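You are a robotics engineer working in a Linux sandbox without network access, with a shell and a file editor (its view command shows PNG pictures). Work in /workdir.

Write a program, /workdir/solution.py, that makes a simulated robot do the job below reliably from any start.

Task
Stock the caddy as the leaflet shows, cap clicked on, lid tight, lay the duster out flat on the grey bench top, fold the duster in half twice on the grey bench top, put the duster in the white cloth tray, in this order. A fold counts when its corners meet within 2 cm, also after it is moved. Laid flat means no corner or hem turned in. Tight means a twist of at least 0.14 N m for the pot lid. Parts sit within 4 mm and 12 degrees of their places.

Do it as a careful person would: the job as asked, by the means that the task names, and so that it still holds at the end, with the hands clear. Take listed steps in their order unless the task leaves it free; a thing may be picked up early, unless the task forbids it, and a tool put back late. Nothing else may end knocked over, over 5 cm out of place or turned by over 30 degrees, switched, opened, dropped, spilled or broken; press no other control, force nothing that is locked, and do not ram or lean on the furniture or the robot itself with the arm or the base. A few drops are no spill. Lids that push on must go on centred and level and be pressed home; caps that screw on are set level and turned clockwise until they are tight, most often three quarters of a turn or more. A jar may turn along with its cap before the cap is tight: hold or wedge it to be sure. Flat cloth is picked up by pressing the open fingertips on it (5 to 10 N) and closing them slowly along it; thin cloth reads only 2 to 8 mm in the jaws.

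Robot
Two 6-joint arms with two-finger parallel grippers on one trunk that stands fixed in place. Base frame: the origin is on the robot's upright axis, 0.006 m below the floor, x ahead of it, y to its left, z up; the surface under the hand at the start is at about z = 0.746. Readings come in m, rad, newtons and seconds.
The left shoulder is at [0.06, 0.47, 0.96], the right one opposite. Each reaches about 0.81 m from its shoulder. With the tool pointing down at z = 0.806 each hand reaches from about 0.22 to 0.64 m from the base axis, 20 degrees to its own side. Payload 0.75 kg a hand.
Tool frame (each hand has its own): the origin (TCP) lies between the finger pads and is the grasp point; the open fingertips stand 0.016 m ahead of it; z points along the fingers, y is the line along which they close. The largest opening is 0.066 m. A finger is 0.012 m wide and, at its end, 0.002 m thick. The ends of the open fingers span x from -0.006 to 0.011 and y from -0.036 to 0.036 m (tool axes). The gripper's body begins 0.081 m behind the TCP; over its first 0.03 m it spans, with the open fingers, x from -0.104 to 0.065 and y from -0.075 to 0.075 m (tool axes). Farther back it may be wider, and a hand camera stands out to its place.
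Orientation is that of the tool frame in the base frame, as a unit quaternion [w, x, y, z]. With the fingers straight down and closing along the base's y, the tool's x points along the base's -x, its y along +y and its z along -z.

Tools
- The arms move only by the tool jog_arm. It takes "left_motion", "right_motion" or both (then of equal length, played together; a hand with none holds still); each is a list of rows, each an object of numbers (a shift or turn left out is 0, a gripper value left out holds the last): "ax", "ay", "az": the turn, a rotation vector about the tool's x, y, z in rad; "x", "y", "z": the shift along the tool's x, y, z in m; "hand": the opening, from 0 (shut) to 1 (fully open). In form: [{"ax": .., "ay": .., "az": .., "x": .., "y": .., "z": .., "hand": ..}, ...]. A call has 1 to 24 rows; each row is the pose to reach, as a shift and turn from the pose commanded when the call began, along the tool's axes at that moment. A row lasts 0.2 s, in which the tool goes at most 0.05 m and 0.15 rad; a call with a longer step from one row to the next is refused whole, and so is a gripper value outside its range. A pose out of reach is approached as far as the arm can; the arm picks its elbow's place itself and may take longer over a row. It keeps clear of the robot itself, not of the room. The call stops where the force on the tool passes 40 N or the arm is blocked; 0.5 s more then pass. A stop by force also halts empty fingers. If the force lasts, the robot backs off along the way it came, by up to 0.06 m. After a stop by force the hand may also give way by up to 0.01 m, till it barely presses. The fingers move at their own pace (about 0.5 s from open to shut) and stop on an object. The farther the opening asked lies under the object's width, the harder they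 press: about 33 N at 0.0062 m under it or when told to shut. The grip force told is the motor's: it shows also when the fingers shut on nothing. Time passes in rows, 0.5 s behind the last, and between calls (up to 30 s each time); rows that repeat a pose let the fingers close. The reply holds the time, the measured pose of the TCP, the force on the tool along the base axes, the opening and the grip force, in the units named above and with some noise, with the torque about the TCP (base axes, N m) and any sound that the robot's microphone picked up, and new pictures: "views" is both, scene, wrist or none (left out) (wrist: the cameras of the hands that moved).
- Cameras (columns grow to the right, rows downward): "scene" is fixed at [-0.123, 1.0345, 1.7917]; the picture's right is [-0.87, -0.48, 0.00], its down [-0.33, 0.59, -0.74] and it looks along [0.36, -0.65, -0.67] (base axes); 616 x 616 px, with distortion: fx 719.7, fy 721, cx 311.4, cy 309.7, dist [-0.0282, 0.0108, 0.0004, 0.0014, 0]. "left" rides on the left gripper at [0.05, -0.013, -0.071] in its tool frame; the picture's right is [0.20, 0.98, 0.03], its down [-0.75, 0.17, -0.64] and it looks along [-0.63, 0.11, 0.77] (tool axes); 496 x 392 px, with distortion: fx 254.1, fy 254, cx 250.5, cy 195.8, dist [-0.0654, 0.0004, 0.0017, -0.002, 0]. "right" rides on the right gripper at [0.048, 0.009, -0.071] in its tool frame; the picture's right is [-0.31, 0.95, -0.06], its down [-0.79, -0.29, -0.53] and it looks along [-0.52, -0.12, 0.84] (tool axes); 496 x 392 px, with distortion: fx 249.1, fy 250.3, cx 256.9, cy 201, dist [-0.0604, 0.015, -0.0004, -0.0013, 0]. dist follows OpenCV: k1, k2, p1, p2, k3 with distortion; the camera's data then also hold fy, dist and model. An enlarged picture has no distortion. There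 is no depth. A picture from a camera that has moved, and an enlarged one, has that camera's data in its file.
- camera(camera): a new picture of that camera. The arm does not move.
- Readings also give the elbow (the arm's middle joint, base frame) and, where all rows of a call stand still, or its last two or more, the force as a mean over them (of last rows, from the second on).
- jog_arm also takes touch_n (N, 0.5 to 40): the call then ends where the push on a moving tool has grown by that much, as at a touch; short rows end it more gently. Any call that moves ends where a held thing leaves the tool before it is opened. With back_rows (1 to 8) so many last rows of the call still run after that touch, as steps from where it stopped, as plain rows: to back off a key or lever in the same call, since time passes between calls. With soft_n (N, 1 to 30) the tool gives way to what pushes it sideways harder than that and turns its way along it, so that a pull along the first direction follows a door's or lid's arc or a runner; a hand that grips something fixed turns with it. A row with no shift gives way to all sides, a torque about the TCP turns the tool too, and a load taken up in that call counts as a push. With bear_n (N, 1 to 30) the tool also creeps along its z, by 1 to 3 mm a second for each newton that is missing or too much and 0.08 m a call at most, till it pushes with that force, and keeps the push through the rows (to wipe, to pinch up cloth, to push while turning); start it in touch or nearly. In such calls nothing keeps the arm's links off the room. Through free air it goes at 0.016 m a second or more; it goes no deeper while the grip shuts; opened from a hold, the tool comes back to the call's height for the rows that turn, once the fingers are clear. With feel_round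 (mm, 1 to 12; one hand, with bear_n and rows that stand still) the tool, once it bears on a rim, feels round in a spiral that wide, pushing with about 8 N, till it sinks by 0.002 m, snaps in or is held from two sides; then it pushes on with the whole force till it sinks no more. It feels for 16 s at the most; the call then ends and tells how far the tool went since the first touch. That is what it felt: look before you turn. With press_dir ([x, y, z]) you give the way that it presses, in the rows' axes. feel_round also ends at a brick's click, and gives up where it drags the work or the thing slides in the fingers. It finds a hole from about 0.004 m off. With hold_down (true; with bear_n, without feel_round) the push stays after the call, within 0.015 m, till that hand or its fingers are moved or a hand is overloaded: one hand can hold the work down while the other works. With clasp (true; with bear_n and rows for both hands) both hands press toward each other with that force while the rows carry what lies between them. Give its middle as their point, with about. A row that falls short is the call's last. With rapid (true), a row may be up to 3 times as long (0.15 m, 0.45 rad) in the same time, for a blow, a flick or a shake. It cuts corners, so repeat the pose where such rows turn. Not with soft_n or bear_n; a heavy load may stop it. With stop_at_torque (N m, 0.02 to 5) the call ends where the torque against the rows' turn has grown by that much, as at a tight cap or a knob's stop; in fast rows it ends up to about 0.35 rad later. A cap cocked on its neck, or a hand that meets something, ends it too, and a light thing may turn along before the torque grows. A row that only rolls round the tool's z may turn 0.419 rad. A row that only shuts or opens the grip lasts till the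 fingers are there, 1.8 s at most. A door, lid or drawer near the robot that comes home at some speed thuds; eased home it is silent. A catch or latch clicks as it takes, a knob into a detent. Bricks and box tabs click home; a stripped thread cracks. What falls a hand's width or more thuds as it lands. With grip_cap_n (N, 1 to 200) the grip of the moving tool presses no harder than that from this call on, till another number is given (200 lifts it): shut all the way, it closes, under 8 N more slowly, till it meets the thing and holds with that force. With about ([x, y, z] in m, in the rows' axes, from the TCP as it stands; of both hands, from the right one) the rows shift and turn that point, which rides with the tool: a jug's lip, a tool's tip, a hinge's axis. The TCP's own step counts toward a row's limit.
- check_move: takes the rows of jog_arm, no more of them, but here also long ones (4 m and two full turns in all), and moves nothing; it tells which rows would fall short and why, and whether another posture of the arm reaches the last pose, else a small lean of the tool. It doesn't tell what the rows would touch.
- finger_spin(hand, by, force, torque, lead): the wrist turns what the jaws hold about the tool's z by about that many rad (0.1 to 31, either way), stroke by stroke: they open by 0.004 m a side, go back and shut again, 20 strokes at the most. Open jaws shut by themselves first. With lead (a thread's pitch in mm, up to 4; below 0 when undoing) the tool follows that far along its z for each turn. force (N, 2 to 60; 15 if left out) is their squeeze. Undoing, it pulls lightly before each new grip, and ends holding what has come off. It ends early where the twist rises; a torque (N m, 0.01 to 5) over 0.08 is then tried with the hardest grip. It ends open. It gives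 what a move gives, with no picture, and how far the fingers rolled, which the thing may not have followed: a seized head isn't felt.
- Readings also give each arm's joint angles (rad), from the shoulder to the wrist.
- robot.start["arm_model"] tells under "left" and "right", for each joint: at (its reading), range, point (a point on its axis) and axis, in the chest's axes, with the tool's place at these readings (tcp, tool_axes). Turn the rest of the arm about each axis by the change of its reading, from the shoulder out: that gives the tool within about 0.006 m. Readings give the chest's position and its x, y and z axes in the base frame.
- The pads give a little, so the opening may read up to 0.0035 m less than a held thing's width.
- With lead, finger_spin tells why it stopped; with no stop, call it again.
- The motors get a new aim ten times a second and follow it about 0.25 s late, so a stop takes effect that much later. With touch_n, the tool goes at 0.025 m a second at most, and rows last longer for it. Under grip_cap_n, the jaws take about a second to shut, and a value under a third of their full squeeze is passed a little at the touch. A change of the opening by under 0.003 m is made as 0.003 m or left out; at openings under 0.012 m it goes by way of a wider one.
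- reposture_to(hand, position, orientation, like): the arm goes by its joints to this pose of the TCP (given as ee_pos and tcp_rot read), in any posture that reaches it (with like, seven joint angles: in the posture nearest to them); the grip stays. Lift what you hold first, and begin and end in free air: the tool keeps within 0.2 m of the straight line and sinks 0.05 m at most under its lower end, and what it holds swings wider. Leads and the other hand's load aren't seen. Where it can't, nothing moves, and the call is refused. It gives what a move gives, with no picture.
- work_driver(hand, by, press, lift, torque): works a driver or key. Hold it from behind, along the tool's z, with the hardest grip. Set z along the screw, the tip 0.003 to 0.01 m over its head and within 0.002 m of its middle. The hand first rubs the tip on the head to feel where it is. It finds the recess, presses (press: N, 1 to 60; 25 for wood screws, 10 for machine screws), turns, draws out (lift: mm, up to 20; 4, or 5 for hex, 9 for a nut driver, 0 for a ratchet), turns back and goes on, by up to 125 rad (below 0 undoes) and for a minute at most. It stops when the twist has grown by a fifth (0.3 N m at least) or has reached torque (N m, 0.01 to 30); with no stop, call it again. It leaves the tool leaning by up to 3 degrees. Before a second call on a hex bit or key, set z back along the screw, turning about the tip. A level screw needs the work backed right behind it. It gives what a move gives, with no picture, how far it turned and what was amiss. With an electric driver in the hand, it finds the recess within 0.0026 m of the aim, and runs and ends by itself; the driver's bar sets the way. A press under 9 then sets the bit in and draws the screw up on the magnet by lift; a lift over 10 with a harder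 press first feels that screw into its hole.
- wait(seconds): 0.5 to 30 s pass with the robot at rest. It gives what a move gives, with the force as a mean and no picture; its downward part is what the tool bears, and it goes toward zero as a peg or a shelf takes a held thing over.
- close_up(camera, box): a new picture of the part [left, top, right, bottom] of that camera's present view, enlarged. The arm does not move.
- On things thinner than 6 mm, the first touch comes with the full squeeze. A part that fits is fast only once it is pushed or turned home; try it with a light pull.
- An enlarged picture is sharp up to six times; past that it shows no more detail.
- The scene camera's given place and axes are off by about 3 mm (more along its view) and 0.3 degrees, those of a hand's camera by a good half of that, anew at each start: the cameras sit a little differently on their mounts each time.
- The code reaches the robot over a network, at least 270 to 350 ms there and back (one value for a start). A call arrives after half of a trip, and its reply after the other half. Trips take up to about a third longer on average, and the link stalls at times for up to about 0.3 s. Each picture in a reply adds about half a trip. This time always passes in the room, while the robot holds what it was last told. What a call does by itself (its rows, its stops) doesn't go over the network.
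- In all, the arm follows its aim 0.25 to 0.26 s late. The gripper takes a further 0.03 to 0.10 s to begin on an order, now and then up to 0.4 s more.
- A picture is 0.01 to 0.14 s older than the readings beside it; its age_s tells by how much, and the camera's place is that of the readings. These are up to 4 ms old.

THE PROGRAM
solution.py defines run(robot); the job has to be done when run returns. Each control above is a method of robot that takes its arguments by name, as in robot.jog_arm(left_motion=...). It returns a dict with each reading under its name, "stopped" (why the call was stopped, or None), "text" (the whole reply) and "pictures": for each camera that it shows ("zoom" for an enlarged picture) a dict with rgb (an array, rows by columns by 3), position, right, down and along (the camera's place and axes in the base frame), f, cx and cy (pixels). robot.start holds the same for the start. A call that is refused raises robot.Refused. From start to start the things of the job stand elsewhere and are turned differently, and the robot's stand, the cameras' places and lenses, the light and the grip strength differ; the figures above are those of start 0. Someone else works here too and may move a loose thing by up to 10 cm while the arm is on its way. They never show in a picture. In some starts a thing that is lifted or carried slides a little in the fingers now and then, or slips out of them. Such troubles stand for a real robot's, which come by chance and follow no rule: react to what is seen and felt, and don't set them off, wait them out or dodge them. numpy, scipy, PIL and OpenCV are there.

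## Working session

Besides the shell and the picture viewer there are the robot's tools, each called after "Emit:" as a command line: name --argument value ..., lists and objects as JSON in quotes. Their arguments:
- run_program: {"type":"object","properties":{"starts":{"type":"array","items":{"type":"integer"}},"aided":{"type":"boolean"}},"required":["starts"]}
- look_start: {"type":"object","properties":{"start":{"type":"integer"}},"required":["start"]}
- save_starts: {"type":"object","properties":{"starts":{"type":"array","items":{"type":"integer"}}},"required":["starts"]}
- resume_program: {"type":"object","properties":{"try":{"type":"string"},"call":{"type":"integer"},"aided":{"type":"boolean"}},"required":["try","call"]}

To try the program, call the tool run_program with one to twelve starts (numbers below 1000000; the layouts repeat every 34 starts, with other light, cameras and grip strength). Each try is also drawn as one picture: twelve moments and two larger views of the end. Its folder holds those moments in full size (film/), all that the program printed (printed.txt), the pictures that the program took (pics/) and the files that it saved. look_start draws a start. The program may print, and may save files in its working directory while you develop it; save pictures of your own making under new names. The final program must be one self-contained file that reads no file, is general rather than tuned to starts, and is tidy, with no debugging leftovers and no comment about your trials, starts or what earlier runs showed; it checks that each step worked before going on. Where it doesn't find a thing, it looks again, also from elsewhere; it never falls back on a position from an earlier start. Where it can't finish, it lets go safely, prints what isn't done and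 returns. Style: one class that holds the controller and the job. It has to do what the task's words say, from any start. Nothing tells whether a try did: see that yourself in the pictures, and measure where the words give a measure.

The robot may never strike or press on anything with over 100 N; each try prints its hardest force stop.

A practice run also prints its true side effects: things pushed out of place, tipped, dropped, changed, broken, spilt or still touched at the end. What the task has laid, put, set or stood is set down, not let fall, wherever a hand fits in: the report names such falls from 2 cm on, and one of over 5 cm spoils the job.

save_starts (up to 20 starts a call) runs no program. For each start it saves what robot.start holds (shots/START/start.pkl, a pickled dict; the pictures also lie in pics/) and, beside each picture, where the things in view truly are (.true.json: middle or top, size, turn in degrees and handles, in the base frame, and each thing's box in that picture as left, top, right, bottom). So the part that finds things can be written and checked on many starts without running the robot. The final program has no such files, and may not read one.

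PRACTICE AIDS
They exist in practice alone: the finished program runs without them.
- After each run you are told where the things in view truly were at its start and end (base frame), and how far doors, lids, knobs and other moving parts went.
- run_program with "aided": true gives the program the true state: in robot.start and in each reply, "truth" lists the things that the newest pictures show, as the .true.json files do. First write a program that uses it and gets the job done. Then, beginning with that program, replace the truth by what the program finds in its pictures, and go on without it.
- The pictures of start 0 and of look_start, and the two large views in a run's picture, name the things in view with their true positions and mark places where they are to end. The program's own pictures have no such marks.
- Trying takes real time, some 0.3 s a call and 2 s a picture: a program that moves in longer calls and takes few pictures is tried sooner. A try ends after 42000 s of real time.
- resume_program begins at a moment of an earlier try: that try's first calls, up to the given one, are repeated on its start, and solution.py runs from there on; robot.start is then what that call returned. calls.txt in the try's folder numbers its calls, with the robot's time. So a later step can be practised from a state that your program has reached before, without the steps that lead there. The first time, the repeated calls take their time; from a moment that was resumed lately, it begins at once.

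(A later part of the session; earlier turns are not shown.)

```bash
cd /workdir && export PYTHONPATH=$PYTHONPATH:. && grep -E '\] (bar|rest)|confirm rest' runs/133_start146/notes.txt | head -24 | cut -c1-150; grep -n -E 'confirm|first' runs/133_start144/notes.txt | head -30 | cut -c1-170;  python tmp/show.py 3 520 133_start146:315,317,324 133_start144:1,11,295
```

```text
[14 12.9] confirm rest scene 0.6663 0.5862 [ 370.85 -299.62  738.11] 115.948 ('vs truth', [-7.4, 8.7, 0.0], -64.0, 0)
[279 539.6] bar brush 0.4969 ('vs truth', [-4.3, -0.0, 0.9], 116.0, 100)
[279 539.6] bar rod 0 False
[279 539.6] bar stone 0.6537 ('vs truth', [-5.4, 2.6, 6.3], 38.0, 90)
[279 539.6] rest 0.5547 ('vs truth', [-4.6, 0.0, 0.0], -64.0, 0) 115.8888
[281 551.9] rest 0.584 ('vs truth', [-4.2, 0.6, 0.0], -64.0, 0) 116.0078
[317 625.7] bar rod 0 False
[317 625.7] bar stone 0.6108 ('vs truth', [-5.4, 5.4, 11.1], 38.0, 90)
[317 625.7] rest 0.5899 ('vs truth', [-4.4, 0.2, 0.0], -64.0, 0) 115.9463
[324 641.7] bar rod 0 False
[324 641.7] bar stone 0.7174 ('vs truth', [-5.7, 1.5, 2.5], 38.0, 90)
[324 641.7] rest 0.5521 ('vs truth', [-4.3, 0.1, 0.0], -64.0, 0) 115.8643
[331 658.8] bar rod 0 False
[331 658.8] bar stone 0.6788 ('vs truth', [-5.1, 0.3, -0.4], 38.0, 90)
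[331 658.8] rest 0.5848 ('vs truth', [-4.5, 0.2, 0.0], -64.0, 0) 115.9132
[338 674.6] bar rod 0 False
[338 674.6] bar stone 0.6827 ('vs truth', [-5.6, 0.1, -1.1], 38.0, 90)
[338 674.6] rest 0.5892 ('vs truth', [-4.2, 0.3, 0.0], -64.0, 0) 115.9888
[345 690.8] bar rod 0 False
[345 690.8] bar stone 0.7178 ('vs truth', [-5.2, 1.0, 1.2], 38.0, 90)
[345 690.8] rest 0.5348 ('vs truth', [-4.5, -0.1, 0.0], -64.0, 0) 115.9068
[352 707.8] bar rod 0 False
[352 707.8] bar stone 0.6531 ('vs truth', [-6.0, -0.0, -0.9], 38.0, 90)
[352 707.8] rest 0.5715 ('vs truth', [-4.6, 0.2, 0.0], -64.0, 0) 116.0326
2:[9 7.9] confirm leaflet scene 0.943 0.7703 [610.65 281.57 741.43] -90.0673 ('vs truth', [-19.0, 3.2, 2.0], -90.0, 0)
3:[9 7.9]    first 0.8297
5:[10 7.9] confirm tray scene 0.2105 0.0467 [651.03  38.77 741.43] 170.7127 
6:[10 7.9]    first 0.259
7:[11 7.9] confirm rest scene 0.3398 0.2241 [257.53 209.6  741.43] 0.2128 ('vs truth', [-95.0, 627.9, -0.0], -123.0, 0)
8:[11 7.9]    first 0.4246
9:[12 7.9] confirm lid scene 0.9905 0.6353 [368.3  179.34 741.43] 0.0 ('vs truth', [0.8, -0.3, 0.2], 154.0, 0)
10:[12 7.9]    first 0.9511
11:[13 7.9] confirm cap scene 1.0 0.9625 [329.37 295.22 741.43] 0.0 ('vs truth', [0.7, -0.4, 0.5], 75.0, 0)
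12:[13 7.9]    first 0.9094
13:[14 7.9] confirm can scene 0.8652 0.8462 [308.34 440.28 741.43] -0.0 ('vs truth', [-0.4, -0.4, -0.5], -8.0, 0)
14:[14 7.9]    first 0.7038
15:[15 7.9] confirm oil scene 1.0 0.9293 [252.7  182.27 741.43] -0.0 ('vs truth', [1.2, -0.5, -0.0], -63.0, 0)
16:[15 7.9]    first 0.5102
17:[16 7.9] confirm pot scene 1.0 1.0 [393.26 464.63 741.43] 0.0 ('vs truth', [-0.6, 0.1, 0.0], 59.0, 0)
18:[16 7.9]    first 0.5508
36:[63 105.6] confirm tray scene 0.2107 0.0374 [650.86  38.45 741.43] 170.8299 ('vs truth', [22.5, 410.2, 0.5], -98.0, 0)
37:[63 105.6]    first 0.2583
38:[66 111.8] confirm tray left 0.2577 0.1869 [868.66 771.11 741.43] 28.3003 ('vs truth', [239.5, 1143.1, 0.5], -98.0, 0)
39:[66 111.8]    first 0.2543
40:[67 111.8] confirm tray left 0.2538 0.028 [321.26 298.23 741.43] 57.1248 ('vs truth', [-307.4, 669.6, 0.5], -98.0, 0)
41:[67 111.8]    first 0.2531
42:[70 116.0] confirm tray left 0.259 0.0888 [364.5  166.67 741.43] 109.0823 ('vs truth', [-264.0, 538.1, 0.5], -98.0, 0)
43:[70 116.0]    first 0.3048
45:[82 143.5] confirm can left 0.4355 0.8 [308.32 440.31 741.43] 0.0 ('vs truth', [-0.5, -0.4, -0.5], -8.0, 0)
46:[84 145.6] confirm can left 0.4556 0.8381 [308.31 440.36 741.43] 0.0 ('vs truth', [-0.5, -0.3, -0.5], -8.0, 0)
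60:[104 180.5] confirm oil left 0.8992 0.8283 [252.52 181.93 741.43] 0.0 ('vs truth', [1.0, -0.8, -0.0], -63.0, 0)
61:[106 182.8] confirm oil left 0.8763 0.8384 [252.79 181.75 741.43] 0.0 ('vs truth', [1.3, -1.0, -0.0], -63.0, 0)
76:[127 220.2] confirm pot left 1.0 1.0 [393.04 463.82 741.43] -0.0 ('vs truth', [-0.8, -0.8, -0.0], 59.0, 0)
77:[129 222.5] confirm pot left 1.0 1.0 [393.2  464.12 741.43] -0.0 ('vs truth', [-0.6, -0.4, -0.0], 59.0, 0)Traceback (most recent call last):
  File "/workdir/tmp/show.py", line 11, in <module>
    V=C.setdefault(run,None) or views(run);C[run]=V;k=max(k for k in V if k<=int(n));L.append(bgr(load(V[k])['image']))
                                                      ~~~^^^^^^^^^^^^^^^^^^^^^^^^^^^
ValueError: max() iterable argument is empty
```

View /workdir/tmp/o.png

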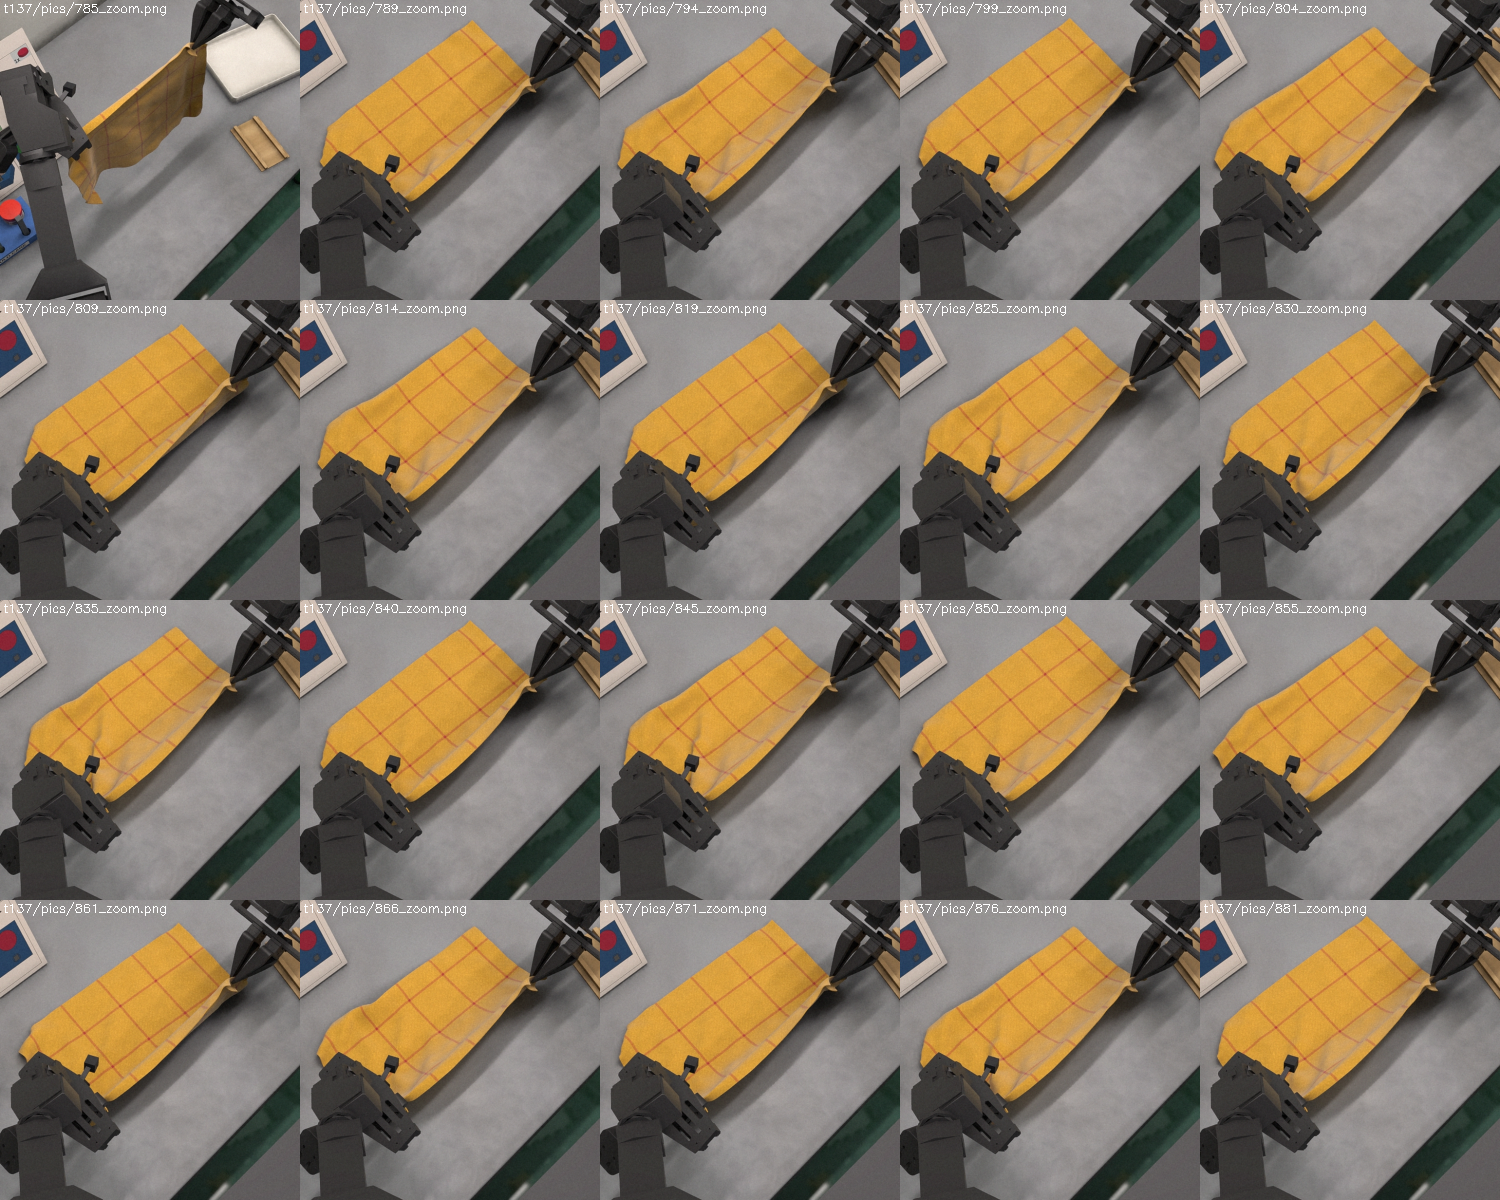

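```bash
cd /workdir && export PYTHONPATH=$PYTHONPATH:. && rm tmp/o.png; python tmp/show.py 3 480 133_start146:315,317,324 133_start144:8,11,62; cat dev/util.py; python dev/show.py lying_poses outline_of tint bar_outline polish
```

```text
import sys,glob,json,pickle;sys.path[:0]=['/workdir/dev','/workdir/tmp']
from lib import *
from mont import mont
def views(run):
    """call number -> (view loader, log entry)"""
    run=sorted(glob.glob(f'/workdir/runs/{run}*'),key=len)[0];log=pickle.load(open(run+'/log.pkl','rb'))
    fs=sorted(glob.glob(run+'/pics/*.png'),key=lambda f:int(f.split('/')[-1].split('_')[0]));ls=[l for l in log if l['control'] in('camera','close_up')]
    fs=fs[len(fs)-len(ls):]
    return {l['n']:(f,l) for f,l in zip(fs,ls)}
def load(e):
    f,l=e;p=json.load(open(f[:-3]+'json'));p['rgb']=cv2.imread(f)[...,::-1];return make_view(p,l['frame'],l['grey'])
def state(run,name=''):
    run=sorted(glob.glob(f'/workdir/runs/{run}*'),key=len)[0];f=sorted(glob.glob(f'{run}/state_*{name}.pkl'),key=lambda f:int(f.split('state_')[1].split('_')[0]))[-1]
    j=Dev.__new__(Dev);j.__dict__.update(pickle.load(open(f,'rb')));j.note=print;return j
def bgr(im): return (im*150).clip(0,255).astype(np.uint8)[...,::-1].copy()
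def topdown(v,c,half=.25,cell=.001): return bgr(sample(v['image'],project(v,level_grid(np.array(c),half,cell)[::-1,::-1].transpose(1,0,2))))
def lying_poses(view, name, centre, half):
    """Likely poses, the best first, of a bar that lies near a place."""
    _, high, colour = BARS[name]
    cell, found = 0.0016, []
    local = level_grid(np.zeros(3), half + high / 2, cell)
    long, wide = round(high / 2 / cell), round(1.15 * RADIUS[name] / cell)
    for yaw in np.arange(0, np.pi, 0.06):
        grid = local @ about_z(yaw).T + centre
        pixels = project(view, grid)
        chart, share = sample(view["image"], pixels), sample(tint(view, colour), pixels)
        borders = []
        for axis, offset, run, play in ((0, wide, (2 * long, 1), (3, 1)), (1, long, (1, wide + 1), (1, 9))):
            for way in (-1, 1):
                edge = contrast(np.roll(chart, 1, axis), np.roll(chart, -1, axis)) * np.roll(share, way, axis)
                edge *= 1 - 0.7 * np.roll(share, -2 * way, axis) * (colour in HUES)
                borders.append(np.roll(cv2.dilate(cv2.blur(edge, run), np.ones(play)), -way * offset, axis))
        score = ((borders[0] * borders[1]) ** 2 * borders[2] * borders[3]).clip(0) ** (1 / 6)
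        score *= cv2.blur(share, (2 * long, wide + 1)) * (length(local) < half)
        for _ in range(3):
            middle = grid[np.unravel_index(score.argmax(), score.shape)]
            found.append((score.max(), yaw, middle))
            score *= length(grid - middle) > 0.015
    distinct = []
    for score, yaw, middle in sorted(found, key=lambda entry: -entry[0]):
        if len(distinct) < 4 and all(length(middle - carry(other, high / 2 * UP)) > 0.012 for _, other in distinct):
            rotations = [about_z(yaw + way) @ about_y(np.pi / 2) @ about_z(np.pi / 2) for way in (0, np.pi)]
            frames = [pose(rotation, middle - high / 2 * rotation[:, 2]) for rotation in rotations]
            ends = [sample(tint(view, "brass"), project(view, carry(frame, np.outer([0.09, 0.098, 0.106], UP)))).sum()
                    for frame in frames]
            distinct.append((score, frames[np.argmax(ends)]))
    return distinct
def outline_of(name, close=False):
    """The function that gives a thing's edges for a place of the eye."""
    if close and name in BARS:
        return lambda eye: [(points, directions, {"brass": "any", "red": "maroon"}.get(colour, colour))
                            for points, directions, colour in bar_outline(name, eye)]
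    if close and name in BANDS:
        return lambda eye: close_outline(name, eye)
    if name in BANDS:
        return lambda eye: band_outline(BANDS[name], eye)
    if name in BARS:
        return lambda eye: bar_outline(name, eye)
    if name == "caddy":
        return caddy_outline
    if name == "leaflet":
        board = np.array([EX, unit(LEAFLET_RISE), 0 * UP])
        edges = (frame_outline((box_corners((0.138, 0.069, 0)) + [0.13, 0.0655, 0]) @ board, "blue") * 2
                 + frame_outline(box_corners((LEAFLET_WIDTH, length(LEAFLET_RISE), 0)) @ board
                                 + LEAFLET_RISE / 2, "any"))
    elif name == "tray":
        edges = frame_outline(box_corners(TRAY_SIZE), "light")
    else:
        edges = frame_outline(box_corners(REST_PLATE), "wood") + [
            edge for side in (-1, 1) for edge in frame_outline(box_corners(REST_RAIL) + side * RAIL_AT * EX, "any")[1::2]]
    return lambda eye: edges
def tint(view, colour):
    """How well each pixel fits a colour, from 0 to 1."""
    if colour not in view:
        hue, saturation, value = cv2.split(view["hsv"])
        if colour == "black":
            share = ramp(value, 0.48, 0.34) * ramp(saturation * value, 0.14, 0.08)
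        elif colour == "light":
            share = 2 * np.clip(value * (1 - saturation) - 0.8, 0, 1)
        elif colour == "grey":
            share = ramp(value, 0.45, 0.62) * ramp(saturation, 0.2, 0.1)
        elif colour == "slate":
            share = ramp(value, 0.08, 0.16) * ramp(value, 1.25, 1.05) * ramp(saturation, 0.3, 0.15)
        else:
            middle, spread, least = HUES[colour]
            saturation = saturation + 0.3 * np.maximum(value - 1.5, 0)
            share = (ramp(np.abs((hue - middle + 180) % 360 - 180), spread + 4, spread - 4)
                     * ramp(saturation, least - 0.07, least + 0.07) * ramp(saturation * value, 0.03, 0.08))
            if colour == "blue":
                share = share * saturation * value
                strong = share[share > 0.15]
                share = np.minimum(share / (np.percentile(strong, 80) if strong.size > 30 else 1.0), 1.2)
        view[colour] = share.astype(np.float32)
    return view[colour]
def bar_outline(name, eye):
    """The edges of a bar that are seen from the eye; two of its sides face along y."""
    sides, high, colour = BARS[name]
    angles = np.pi / 2 + np.arange(sides) * 2 * np.pi / sides
    seen = heading(angles) @ eye > RADIUS[name] + 0.02 * length(eye)
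    low = RADIUS[name] / np.cos(np.pi / sides) * heading(angles - np.pi / sides)
    top, edges = low + high * UP, band_outline(BRISTLES, eye) if name == "brush" else []
    for i in range(sides):
        after = (i + 1) % sides
        if seen[i - 1] and not seen[i]:
            edges.append(line_outline(low[i], top[i], colour, 0.004))
        elif seen[i] and not seen[i - 1]:
            edges.append(line_outline(top[i], low[i], colour, 0.004))
        elif seen[i] and sides < 8:
            edges.append(line_outline(top[i], low[i], "any", 0.0015 * sides))
        if seen[i] != (eye[2] > high):
            edges.append(line_outline(*top[[after, i] if seen[i] else [i, after]], colour, 0.001))
        if seen[i] != (eye[2] < 0):
            edges.append(line_outline(*low[[i, after] if seen[i] else [after, i]], colour, 0.001))
    return edges
def polish(views, outline, start, spread, pivot):
    """Search at random round a pose for the one that agrees best with some views: (score, pose)."""
    random, to_pivot = np.random.default_rng(0), pose(np.eye(3), pivot)
    middle, shape = np.zeros(6), np.eye(6)
    for gap in (0.003, 0.0025, 0.002, 0.0015, 0.0012, 0.001, 0.0008, 0.0007, 0.0007):
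        draws = middle + np.vstack([np.zeros(6), random.normal(size=(200, 6)) @ np.linalg.cholesky(shape).T])
        frames = start @ to_pivot @ np.array([nudge(draw * spread) for draw in draws]) @ inverse(to_pivot)
        scores = np.mean([agreement(view, outline, frames, gap) for view in views], 0)
        order = np.argsort(0.002 * (draws ** 2).sum(1) - scores)
        best = draws[order[:20]]
        middle, shape = best.mean(0), 0.15 * shape + 0.85 * np.cov(best.T)
    return scores[order[0]], frames[order[0]]
```

View /workdir/tmp/o.png

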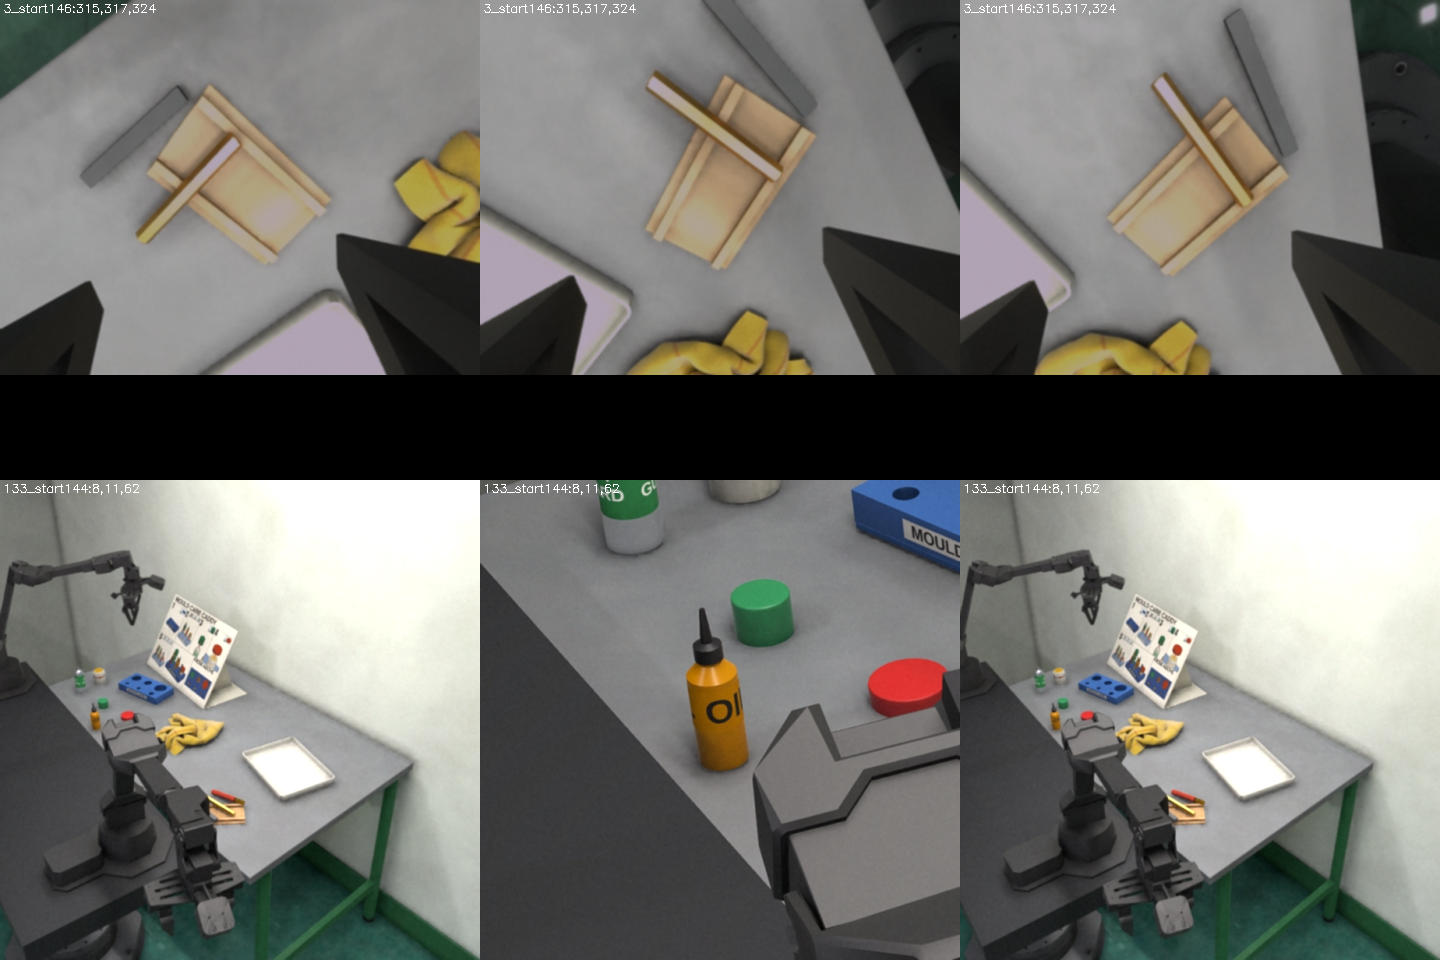

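```bash
cd /workdir && export PYTHONPATH=$PYTHONPATH:. && bash tmp/f.sh 133_start189 715 760 190; cat > tmp/tr.py <<'EOF'
"""tr.py RUN thing: when the thing's true place changes"""
from dev.util import *
log=pickle.load(open(glob.glob(f'runs/{sys.argv[1]}')[0]+'/log.pkl','rb'));last=None
for e in log:
    for t in e['reply'].get('truth',[]):
        if t['name']==TRUE[sys.argv[2]]:
            c=np.array(t['centre'])
            if last is None or length(c-last)>0.006: print(e['n'],'(prev seen',seen if last is not None else 0,')',c*1000,t.get('tilt'),t.get('yaw'));last=c
            seen=e['n']
EOF
python tmp/tr.py 133_start138 rod; python dev/show.py make_view refind_caddy search_caddy caddy_fits
```

```text
[715 1335.2] cloth area 0.265 sides [173. 149. 184. 141.] dent 7 | (0.26, 23) [[361, -90, 5], [360, -99, 2], [360, -90, 2], [359, -93, 13]] ('GAP', [8, 9, 9, 11, 3, 12])
[715 1335.2] tow -0.0207 [array([ 0.48, -0.18]), array([ 0.55, -0.3 ]), array([ 0.62, -0.41]), array([ 0.6 , -0.55])] lean 0.0
[717 1340.2] aim right [-0.72 -2.07] 1.0
[721 1348.8] pinch right 0.048 3.0 0.0079 [ 4. 3.2 -1.9] [-0.08 -1.45 0.9 ] [ 482.11 -182.76] lean 0.1
[722 1348.8] SNAP gripped [[359, -79, 6], [357, -87, 2], [358, -78, 2], [358, -81, 12]] [0.0657, 0.0079] [308, 5]
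[728 1363.6] tray 0.7794 ('vs truth', [2.8, -1.9, 0.5], -88.0, 0)
[728 1363.6] cloth area 0.249 sides [172. 139. 177. 139.] dent 4 | (0.25, 29) [[530, -407, 10], [523, -412, 6], [528, -405, 6], [529, -409, 23]] ('GAP', [13, 8, 9, 17, 4, 18])
[728 1363.6] in tray -0.0137
[730 1372.1] track [0.56] True [-0.09 -0.31 0. ] ('vs truth', [-1.6, -0.1, 0.0], -74.0, 0)
[733 1378.9] closed left lid 0.0457
[734 1382.8] towed lid [-0.03 -0.09 0. ] [ 3.53 -3.24 0.36] [-6.4 9.2 2.4]
[740 1392.7] search_caddy [0.15] False [0.55 0.04 0.79]
[741 1392.7] search_caddy [0.1] False [0.53 0.16 0.76]
[742 1392.7] search_caddy [0.1] False [0.57 0.08 0.78]
[743 1392.7] search_caddy [0.09] False [0.56 0.1 0.77]
[745 1392.7] search_caddy [0.18] False [0.55 0.04 0.79]
[746 1392.7] search_caddy [0.12] False [0.54 0.18 0.75]
[747 1392.7] search_caddy [0.1] False [0.57 0.08 0.78]
[748 1392.7] search_caddy [0.08] False [0.56 0.1 0.76]
[751 1401.3] search_caddy [0.16] False [0.55 0.05 0.79]
[752 1401.3] search_caddy [0.09] False [0.53 0.18 0.75]
[753 1401.3] search_caddy [0.1] False [0.57 0.08 0.78]
[754 1401.3] search_caddy [0.09] False [0.56 0.1 0.77]
[754 1401.3] FAILED return_caddy the caddy was not found
[759 1408.7] search_caddy [0.15] False [0.55 0.04 0.79]
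[760 1408.7] search_caddy [0.1] False [0.52 0.17 0.76]

1 (prev seen 0 ) [ 312. -421.  752.] 90 -119.0
366 (prev seen 365 ) [ 311. -422.  799.] 90 -166.0
367 (prev seen 366 ) [370.  74. 898.] 61 33.0
378 (prev seen 377 ) [549. 116. 840.] 2 56.0
379 (prev seen 378 ) [551. 111. 834.] 0 56.0
382 (prev seen 381 ) [554. 111. 820.] 3 56.0
386 (prev seen 385 ) [559. 106. 819.] 10 57.0
389 (prev seen 388 ) [558. 108. 828.] 12 57.0
392 (prev seen 391 ) [558. 107. 835.] 12 57.0
393 (prev seen 392 ) [558. 107. 826.] 11 57.0
394 (prev seen 393 ) [558. 109. 819.] 11 57.0
398 (prev seen 397 ) [562. 111. 823.] 13 57.0
399 (prev seen 398 ) [555. 109. 827.] 13 57.0
402 (prev seen 401 ) [559. 107. 831.] 14 57.0
404 (prev seen 403 ) [557. 106. 821.] 14 57.0
407 (prev seen 406 ) [561. 109. 815.] 19 57.0
408 (prev seen 407 ) [559. 105. 808.] 19 57.0
409 (prev seen 408 ) [561. 106. 802.] 20 57.0
412 (prev seen 411 ) [567. 110. 770.] 90 43.0
460 (prev seen 459 ) [627. 267. 770.] 90 36.0
476 (prev seen 475 ) [636. 300. 770.] 90 36.0
def make_view(picture, frame, grey):
    """A picture freed of distortion and scaled so that the bench is about (1, 1, 1)."""
    lens = np.array([[picture["f"], 0, picture["cx"]],
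                     [0, picture.get("fy", picture["f"]), picture["cy"]], [0, 0, 1]])
    image = np.ascontiguousarray(picture["rgb"])
    if "dist" in picture:
        image = cv2.undistort(image, lens, np.array(picture["dist"], float))
    image = cv2.GaussianBlur((image / grey).astype(np.float32), (0, 0), 0.8)
    return {"frame": frame, "eye": frame[:3, 3], "lens": lens, "image": image,
            "hsv": cv2.cvtColor(image, cv2.COLOR_RGB2HSV), "size": np.array(image.shape[1::-1])}
    def refind_caddy(self):
        """Look for the caddy again; gives how far it has moved."""
        before = self.caddy_corners()
        for margin in (0.08, 0.02, 0.16):
            self.park(np.vstack([before, self.caddy_corners(margin=margin)]))
            found = self.search_caddy()
            if found:
                self.move_caddy(found[0])
                view = self.look("scene", self.caddy_corners(margin=0.015))
                self.move_caddy(fit_pose([view], caddy_outline, self.place["caddy"], [0, 0, 0.05, 0.01, 0.01, 0],
                                         (0.008, 0.004, 0.002, 0.001))[0])
                return length(self.caddy_corners() - before).max()
        raise RuntimeError("the caddy was not found")
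    def search_caddy(self):
        """The caddy's pose as the scene camera sees it, with the fit's information, or None."""
        view = self.look("scene")
        grid = level_grid(np.array([0.45, 0.0, self.level + CADDY_SIZE[2]]), 0.9, 0.004)[:, 90:-90]
        chart = sample(np.minimum(tint(view, "blue"), 1), project(view, grid))
        tried, found = [], []
        for _, top in match_pattern(chart, grid, caddy_pattern, 0.125, np.arange(72) * np.pi / 36):
            guess = shifted(top, -CADDY_SIZE[2] * UP)
            if any(np.abs(self.caddy_corners(guess) - corners).max() < 0.05 for corners in tried):
                continue
            tried.append(self.caddy_corners(guess))
            view = self.look("scene", self.caddy_corners(guess, 0.015))
            frame, shares, information = align_caddy(view, guess)
            self.note('search_caddy', shares, self.caddy_fits(view, frame, shares[0]), frame[:3, 3])  #D
            if shares[0] > 0.55 - 0.04 * len(self.seated) and self.caddy_fits(view, frame, shares[0]) and frame[2, 2] > 0.98:
                found.append((shares[0], frame, information))
            if len(tried) == 4 or shares[0] > 0.8:
                break
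        return max(found, key=lambda entry: entry[0])[1:] if found else None
    def caddy_fits(view, frame, share, least=0.1):
        """Whether the share of the caddy's outline that was found is most of what shows of it."""
        points = carry(frame, np.vstack([edge[0] for edge in caddy_outline(None)]))
        blue = cv2.dilate(tint(view, "blue"), np.ones((5, 5)))
        return share > max(least, 0.6 * (sample(blue, project(view, points)) > 0.4).mean())
```

```bash
cd /workdir && export PYTHONPATH=$PYTHONPATH:. && rm tmp/o.png; python tmp/show.py 4 400 133_start189:730,739,740,741 133_start138:378,382,386,412; bash tmp/f.sh 133_start138 364 420 190; sed -n 323,464p src/60_stock.py
```

```text
[364 659.8] pick rod [-0.16 0.13 1.33] lean 0.0823 play 0.01 room 0.0889
[365 661.4] closed right rod 0.012
[370 675.1] meet 0.6668 [-1.08 -0.28 -0.91] [ 0.16 -1.33 25.56] ('vs truth', [0.5, -1.5, 0.4], 33.0, 61)
[374 683.7] closed left rod 0.0117
[381 696.6] track [0.3] True [-0.24 -0.05 -0. ] ('vs truth', [-0.6, -0.5, -0.0], 69.0, 0)
[381 696.6] load rod polish 0.5374 [-5.73 2.74 -0.6 ]
[381 696.6] fit [0.95 0.36] [-5.95 2.84 -0.4 ] [-0.36 3.64 -0.05] ('vs truth', [-2.3, 1.0, -0.5], 56.0, 0)
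[382 699.3] over [-1.17 1.65 0.83] [ 0.64 0.76 1.13 -0.05 0.87 0.1 ]
[383 700.9] down [ 3. -1.23 0.02] [ 1.6 -1.6 4.6]
[384 703.9] down [ 2.74 -0.73 -0.11] [-1.1 1.5 7. ]
[385 706.9] down [ 2.53 -2. -0.05] [ 1.3 -2.3 1. ]
[386 709.9] down [ 3.67 -3.09 -0.65] [ 1.9 -2.2 6.3]
[387 712.9] down [ 3.54 1.39 -1.27] [-4.3 3.4 1.2]
[391 715.7] track [0.32] True [ 0.22 -0.05 -0. ] ('vs truth', [-0.3, -0.6, -0.0], 69.0, 0)
[391 715.7] load rod polish 0.4503 [ 1.95 -1.52 -1.72]
[391 715.7] fit [0.9 0.39] [ 2.45 -1.67 -1.52] [-0.14 -1.23 0.57] ('vs truth', [-4.5, 2.4, -2.9], 57.0, 12)
[393 719.8] over [ 0.77 -1.44 4.15] [ 0.64 0.76 1.1 -0.05 0.9 0.1 ]
[394 721.6] down [ 2.21 1.1 -2.11] [ 1.4 -1.1 7.4]
[395 724.6] down [ 2.45 1.3 -2.46] [-0.2 0.3 6. ]
[396 727.6] down [ 5.57 3.94 -3.71] [ 3.7 -1.9 3.2]
[397 729.2] sink [ 5.39 3.73 19.08] [-2.9 2.6 5.2]
[401 732.0] track [0.3] True [-0.25 0.07 -0. ] ('vs truth', [-0.6, -0.5, -0.0], 69.0, 0)
[401 732.0] load rod polish 0.4793 [ 1.13 -0.6 -1.07]
[401 732.0] fit [0.91 0.4 ] [ 1.03 -0.53 -0.85] [-0.27 -0.01 3.27] ('vs truth', [-4.5, 2.6, -3.8], 57.0, 13)
[403 736.0] over [ 0.82 -3.06 6.45] [ 0.64 0.76 1.1 -0.05 0.91 0.1 ]
[404 738.0] down [ 0.5 -2.56 -1.55] [-0.3 0.8 0.2]
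[405 741.0] down [-0.58 -1.15 -3.83] [-0.6 0.8 0.2]
[406 742.4] sink [ 2.21 -1.63 18.83] [-0.9 0.2 2.8]
[408 747.2] sink [ 0.89 -2.04 7.3 ] [ 0.8 -1.1 0.1]
[409 749.0] sink [ 2.56 -0.66 0.76] [ 0.6 -0.7 1.4]
[411 749.0] track [0.29] True [0.35 0.14 0. ] ('vs truth', [-0.2, -0.4, 0.0], 69.0, 0)
[411 749.0] load rod polish 0.4668 [ 7.17 -4.24 -0.77]
[411 749.0] fit [0.89 0.33] [ 7.4 -4.63 -0.93] [-0.1 -5.22 -1.82] ('vs truth', [-3.7, 2.5, -6.6], 57.0, 20)
[415 755.9] track [0.73] True [-0.03 -0.15 -0. ] ('vs truth', [-0.3, -0.5, -0.0], 69.0, 0)
[415 755.9] seat rod 0.4682 [-0.5 0.06 -0.55] 2.7111 ('vs truth', [-15.0, 1.0, 26.0], 43.0, 90)
[417 758.8] track [0.72] True [ 0.01 0.04 -0. ] ('vs truth', [-0.3, -0.5, -0.0], 69.0, 0)
[417 758.8] seat rod 0.5413 [-1.01 0.19 -2.08] 1.6005 ('vs truth', [-14.9, 1.0, 26.0], 43.0, 90)
[417 758.8] grip stone [-1. 0. 32.] [ 1. 0. -0.]
[419 763.4] rest 0.3706 ('vs truth', [4.4, -1.5, -0.0], -116.0, 0) 63.5987
[419 763.4] sight stone 0.6718 ('vs truth', [4.1, -3.8, -1.6], 64.0, 98)

    def track_caddy(self, view):
        """Correct the caddy's place by a hand's close view, or failing that by the scene camera."""
        for view in itertools.chain([view], map(self.look, ["scene"], [self.caddy_corners(margin=0.04)])):
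            for reach, angle in [(0.005, 0.0), (0.014, 0.0), (0.014, -0.15), (0.014, -0.3)]:
                guess = hinge(about_z(angle), self.seat("pot")[:3, 3]) @ self.place["caddy"]
                frame, shares, _ = fit_pose([view], caddy_outline, guess, np.array([0, 0, 5, 1, 1, 0]) * reach,
                                            np.geomspace(reach, 0.001, 6))
                self.note('track', shares, self.caddy_fits(view, frame, shares[0], 8 * reach), (frame - self.place["caddy"])[:3, 3] * 1000, self.miss("caddy", frame))  #D
                if self.caddy_fits(view, frame, shares[0], 8 * reach):
                    return self.move_caddy(frame)
            self.draw(view, caddy_outline, frame, 'track')  #D
        self.lost["caddy"] = self.place["caddy"][:3, 3]
        raise RuntimeError("the caddy is not where it was")

    def check_load(self, hand):
        """Measure how a part sits in the hand, and where the caddy under it stands; gives whether the part showed well."""
        name = self.held[hand][0]
        points = np.vstack([self.extent(name, self.load_pose(hand), 0.008),
                            carry(self.seat(name, CADDY_SIZE[2]), box_corners((0.06, 0.06, 0)))])
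        views = [self.look(hand, points), self.look("scene", points)]
        guess, pivot = self.load_pose(hand), GRIP_AT[name] * UP
        self.track_caddy(views[0])
        spread = np.array([0.015, 0.05, 0.05 * (name in BARS), 0.002, 0.001, 0.003])
        score, frame = self.fit_load(views, name, guess, pivot)
        self.note('load', name, 'polish', score, (frame - guess)[:3, 3] * 1000)  #D
        frame, found, _ = fit_pose(views, outline_of(name, True), frame, spread / 2, (0.0012, 0.0007), pivot)
        self.note('   fit', found, (frame - guess)[:3, 3] * 1000, np.degrees(turn_vector((inverse(guess) @ frame)[:3, :3])), self.miss(name, frame))  #D
        for view in views: self.draw(view, [outline_of(name), caddy_outline], [frame, self.place["caddy"]], 'held_' + name)  #D
        self.held[hand] = (name, inverse(self.tool(hand)) @ frame)
        return score > 0.27 or name not in BARS

    def upright(self, hand, name):
        """The tool pose near the present one that has the load upright at its seat."""
        frame = self.load_pose(hand)
        return pose(swing(frame[:3, 2], UP) @ frame[:3, :3], self.seat(name)[:3, 3]) @ inverse(self.held[hand][1])

    def foot_height(self, hand):
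        return self.load_pose(hand)[2, 3] - self.level

    def enter(self, hand, name, aside):
        """Lower a part past the rim, stirring it if it stands on that; gives whether it went in."""
        _, home, rim, _ = SEATS[name]
        tool = shifted(self.upright(hand, name), aside + (rim - home) * UP)
        for gap in (0.008, 0.0035):
            if gap > 0.005 or self.foot_height(hand) > rim + gap + 0.001:
                self.approach(hand, tool, (gap,))
        self.note('over', (self.load_pose(hand) - self.seat(name, rim))[:3, 3] * 1000, self.q[hand])  #D
        self.slide(hand, shifted(tool, -0.004 * UP), 0.003, touching=True)
        for radius in (0.0025, 0.0035, 0.0045, 0.006, 0.0):
            self.note('down', (self.load_pose(hand) - self.seat(name, rim))[:3, 3] * 1000, self.force(hand))  #D
            if self.foot_height(hand) < rim - 0.0025:
                return True
            if radius:
                self.stir(hand, radius)
        return False

    def sink(self, hand, name):
        """Lower a part that has entered; gives whether it got home without leaning over."""
        _, home, rim, _ = SEATS[name]
        urge, stalls = 0.0, 0
        while stalls < 4:
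            before = self.foot_height(hand)
            goal = max(before - (0.005 if before > rim - 0.006 else 0.009), home - 0.002)
            self.slide(hand, shifted(self.upright(hand, name), (goal - home - urge) * UP), 0.005, touching=True)
            self.note('sink', (self.load_pose(hand) - self.seat(name))[:3, 3] * 1000, self.force(hand))  #D
            height = self.foot_height(hand)
            if length(flat((self.load_pose(hand) - self.seat(name))[:3, 3])) > 0.003 + 0.25 * (rim - height):
                return False
            if height < home + (0.0035 if name in BARS else 0.002) or name == "cap":
                break
            urge = np.clip(urge + 0.6 * (height - goal), 0.0, 0.005)
            if height > before - 0.002:
                stalls += 1
                self.stir(hand, 0.003)
        if stalls and name in BARS and self.foot_height(hand) < home + 0.004:
            load = self.held[hand]
            self.check_load(hand)
            seen, self.held[hand] = self.load_pose(hand), load
            return seen[2, 2] > np.cos(0.12) and length((seen - self.seat(name))[:3, 3]) < 0.014
        return name == "cap" or self.foot_height(hand) < home + 0.004

    def fit_in(self, hand):
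        """Bring the held part home in the caddy."""
        name = self.held[hand][0]
        hole, home, rim, clear = SEATS[name]
        placing = self.best_placing(hand, self.held[hand], self.seat(name), ("caddy", hole))
        if not placing:
            return self.put_aside(hand)
        self.travel(hand, self.posture(hand, shifted(placing[1], (clear - home + 0.03) * UP)))
        self.clicked = False
        for attempt in range(7):
            load = self.held[hand]
            for gap in (0.018 if name == "cap" else 0.012, 0.075):
                self.held[hand] = load
                self.slide(hand, shifted(self.upright(hand, name), (rim - home + gap) * UP), 0.012)
                if self.check_load(hand):
                    break
            if self.load_pose(hand)[2, 2] < np.cos(0.15):
                return self.slide(hand, shifted(self.tool(hand), 0.025 * UP))
            if self.enter(hand, name, 0.002 * (attempt > 1) * heading(attempt * 2.4)) and self.sink(hand, name):
                break
            self.slide(hand, shifted(self.tool(hand), (rim + 0.005 - self.foot_height(hand)) * UP), 0.008, touching=True)
        else:
            raise RuntimeError(f"the {name} doesn't go in")
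        if name == "cap":
            for force in (10, 18, 24, 28):
                self.push(hand, force)
                if self.clicked:
                    break
            if not self.clicked and self.foot_height(hand) > home - 0.001:
                self.note('NO SNAP', (self.load_pose(hand) - self.seat(name))[:3, 3] * 1000)  #D
                raise RuntimeError("the cap doesn't click on")
        self.place[name] = self.load_pose(hand)
        self.seated.append(name)
        self.let_go(hand)

    def caddy_views(self):
        """Ever new views of the caddy and what stands in it."""
        points = np.vstack([self.caddy_corners(margin=0.01), self.caddy_corners() + 0.09 * UP])
        self.park(points)
        yield self.look("scene", points)
        for yaw in (-0.5, 0.5):
            if self.hover(self.stocker, points.mean(0), 0.3, yaw):
                yield self.look(self.stocker, points)

    def check_seat(self, name):
        """Look whether a part that the hand has let go of sits in its place."""
        def outline(eye):
            return [(points[shown], directions[shown], colour) for points, directions, colour in outline_of(name, True)(eye)
                    for shown in [points[:, 2] > CADDY_SIZE[2] + 0.002 - SEATS[name][1]] if shown.any()]

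        for view in self.caddy_views():
            self.track_caddy(view)
            score, frame = polish([view], outline, self.seat(name), [0.02, 0.02, 0.4 * (name in BARS), 0.001, 0.001, 0.002], 0 * UP)
            self.note('seat', name, score, (frame - self.seat(name))[:3, 3] * 1000, np.degrees(np.arccos(frame[2, 2])), self.miss(name, self.seat(name)))  #D
            self.draw(view, outline, frame, 'seat_' + name)  #D
            if score > {"rod": 0.47, "stone": 0.4, "oil": 0.35}.get(name, 0.25):
                return
        self.seated.remove(name)
        self.lost[name] = self.lost["caddy"] = self.place.pop(name)[:3, 3]
        raise RuntimeError(f"the {name} didn't stay in its place")
```

View /workdir/tmp/o.png

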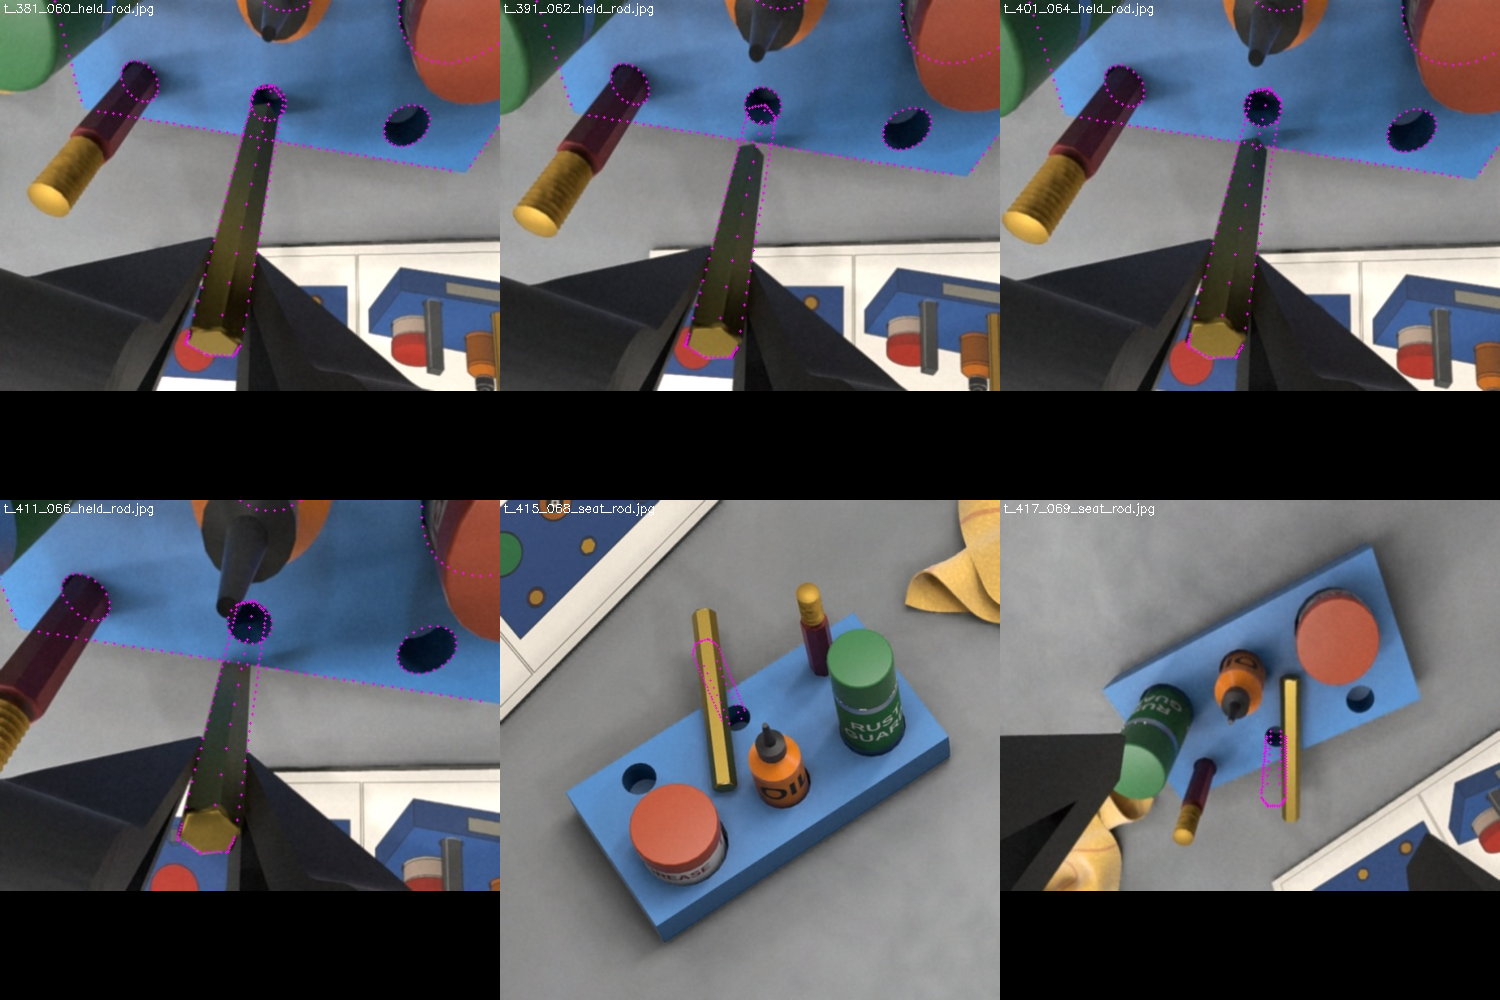

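```bash
cd /workdir && export PYTHONPATH=$PYTHONPATH:. && rm tmp/o.png; R=runs/133_start138; python tmp/show.py 3 500 $(ls $R/fit_381* | head -1) $(ls $R/fit_391* | head -1) $(ls $R/fit_401* | head -1) $(ls $R/fit_411* | head -1) $R/fit_415* $R/fit_417*; python dev/show.py fit_load agreement stir contrast let_go
```

```text
    def fit_load(views, name, guess, pivot):
        """The pose of a held part, which may have slid or swung between the pads: (score, pose).

        A swing that shows a bar end on is doubted, since the fingers' edges fit so small an outline.
        """
        outline, spread = outline_of(name, True), [0.015, 0.05, 0.05 * (name in BARS), 0.002, 0.0012, 0.003]
        rolls = (0.0, np.pi / 6) if name == "rod" else (0.0,)
        options = [polish(views, outline, guess @ pose(about_z(roll), 0), spread, pivot) for roll in rolls]
        slides = np.array([guess @ shifted(hinge(about_y(pitch), pivot), [x, 0, z]) for pitch, x, z in itertools.product(
            sorted(np.arange(-14, 15) * 0.06, key=abs), np.arange(-3, 4) * 0.003, np.arange(-6, 7) * 0.003)])
        askew = np.min([length(np.cross(unit(slides[:, :3, 3] - view["eye"]), slides[:, :3, 2])) for view in views], 0)
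        doubts = 0.04 + (name in BARS) * (0.15 * ramp(askew, 0.25, 0.15) + 0.06 * length(slides[:, :3, 2] - guess[:3, 2]))
        best = (np.mean([agreement(view, outline, slides, 0.002) for view in views], 0) - doubts).argmax()
        score, frame = polish(views, outline, slides[best], spread, pivot)
        return max(options + [(score - doubts[best], frame)], key=lambda entry: entry[0])
def agreement(view, outline, frames, gap):
    """For each of some like poses, how well an outline lies on edges with its colours inside."""
    eye, scores = carry(inverse(frames[0]), view["eye"]), [np.zeros((len(frames), 1))]
    shown = [np.ones((len(frames), 1))]
    gap = max(gap, 1.2 * length(eye) / view["lens"][0, 0])
    for points, directions, colour in outline(eye):
        across = gap * unit(np.cross(eye - points, directions))
        inner, outer = (project(view, side @ frames[:, :3, :3].transpose(0, 2, 1) + frames[:, None, :3, 3])
                        for side in (points + across, points - across))
        score = contrast(sample(view["image"], inner), sample(view["image"], outer))
        if colour != "any":
            score *= sample(tint(view, colour), inner)
        if colour in HUES:
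            score *= 1 - 0.7 * sample(tint(view, colour), outer)
        shown.append(in_picture(view, inner) & in_picture(view, outer))
        scores.append(score * shown[-1])
    return np.hstack(scores).mean(1) / max(np.hstack(shown)[0].mean(), 0.7)
    def stir(self, hand, radius):
        """Swing the fingertips once round by the wrist alone."""
        tool = forward(hand, self.aim[hand])
        wrist = carry(tool, -HAND_LENGTH * UP)
        swings = radius / (HAND_LENGTH + 0.03) * heading(np.arange(10) * 0.7 + 900 * radius)
        self.play({hand: [backward(hand, hinge(turn(way), wrist) @ tool) for way in swings] + [self.aim[hand]]})
def contrast(first, second):
    """How plainly two colours differ, from 0 to 1."""
    step = length(first - second) / (0.3 + 0.2 * length(first + second))
    return step / (step + 0.12)
    def let_go(self, hand):
        name = self.held[hand][0]
        rise = self.extent(name, self.load_pose(hand))[:, 2].max() - carry(self.tool(hand), TIPS)[2] + 0.035
        self.set_jaws(hand, 2 * RADIUS[name] + 0.009)
        self.held[hand] = None
        self.slide(hand, shifted(self.tool(hand), rise * UP))
```

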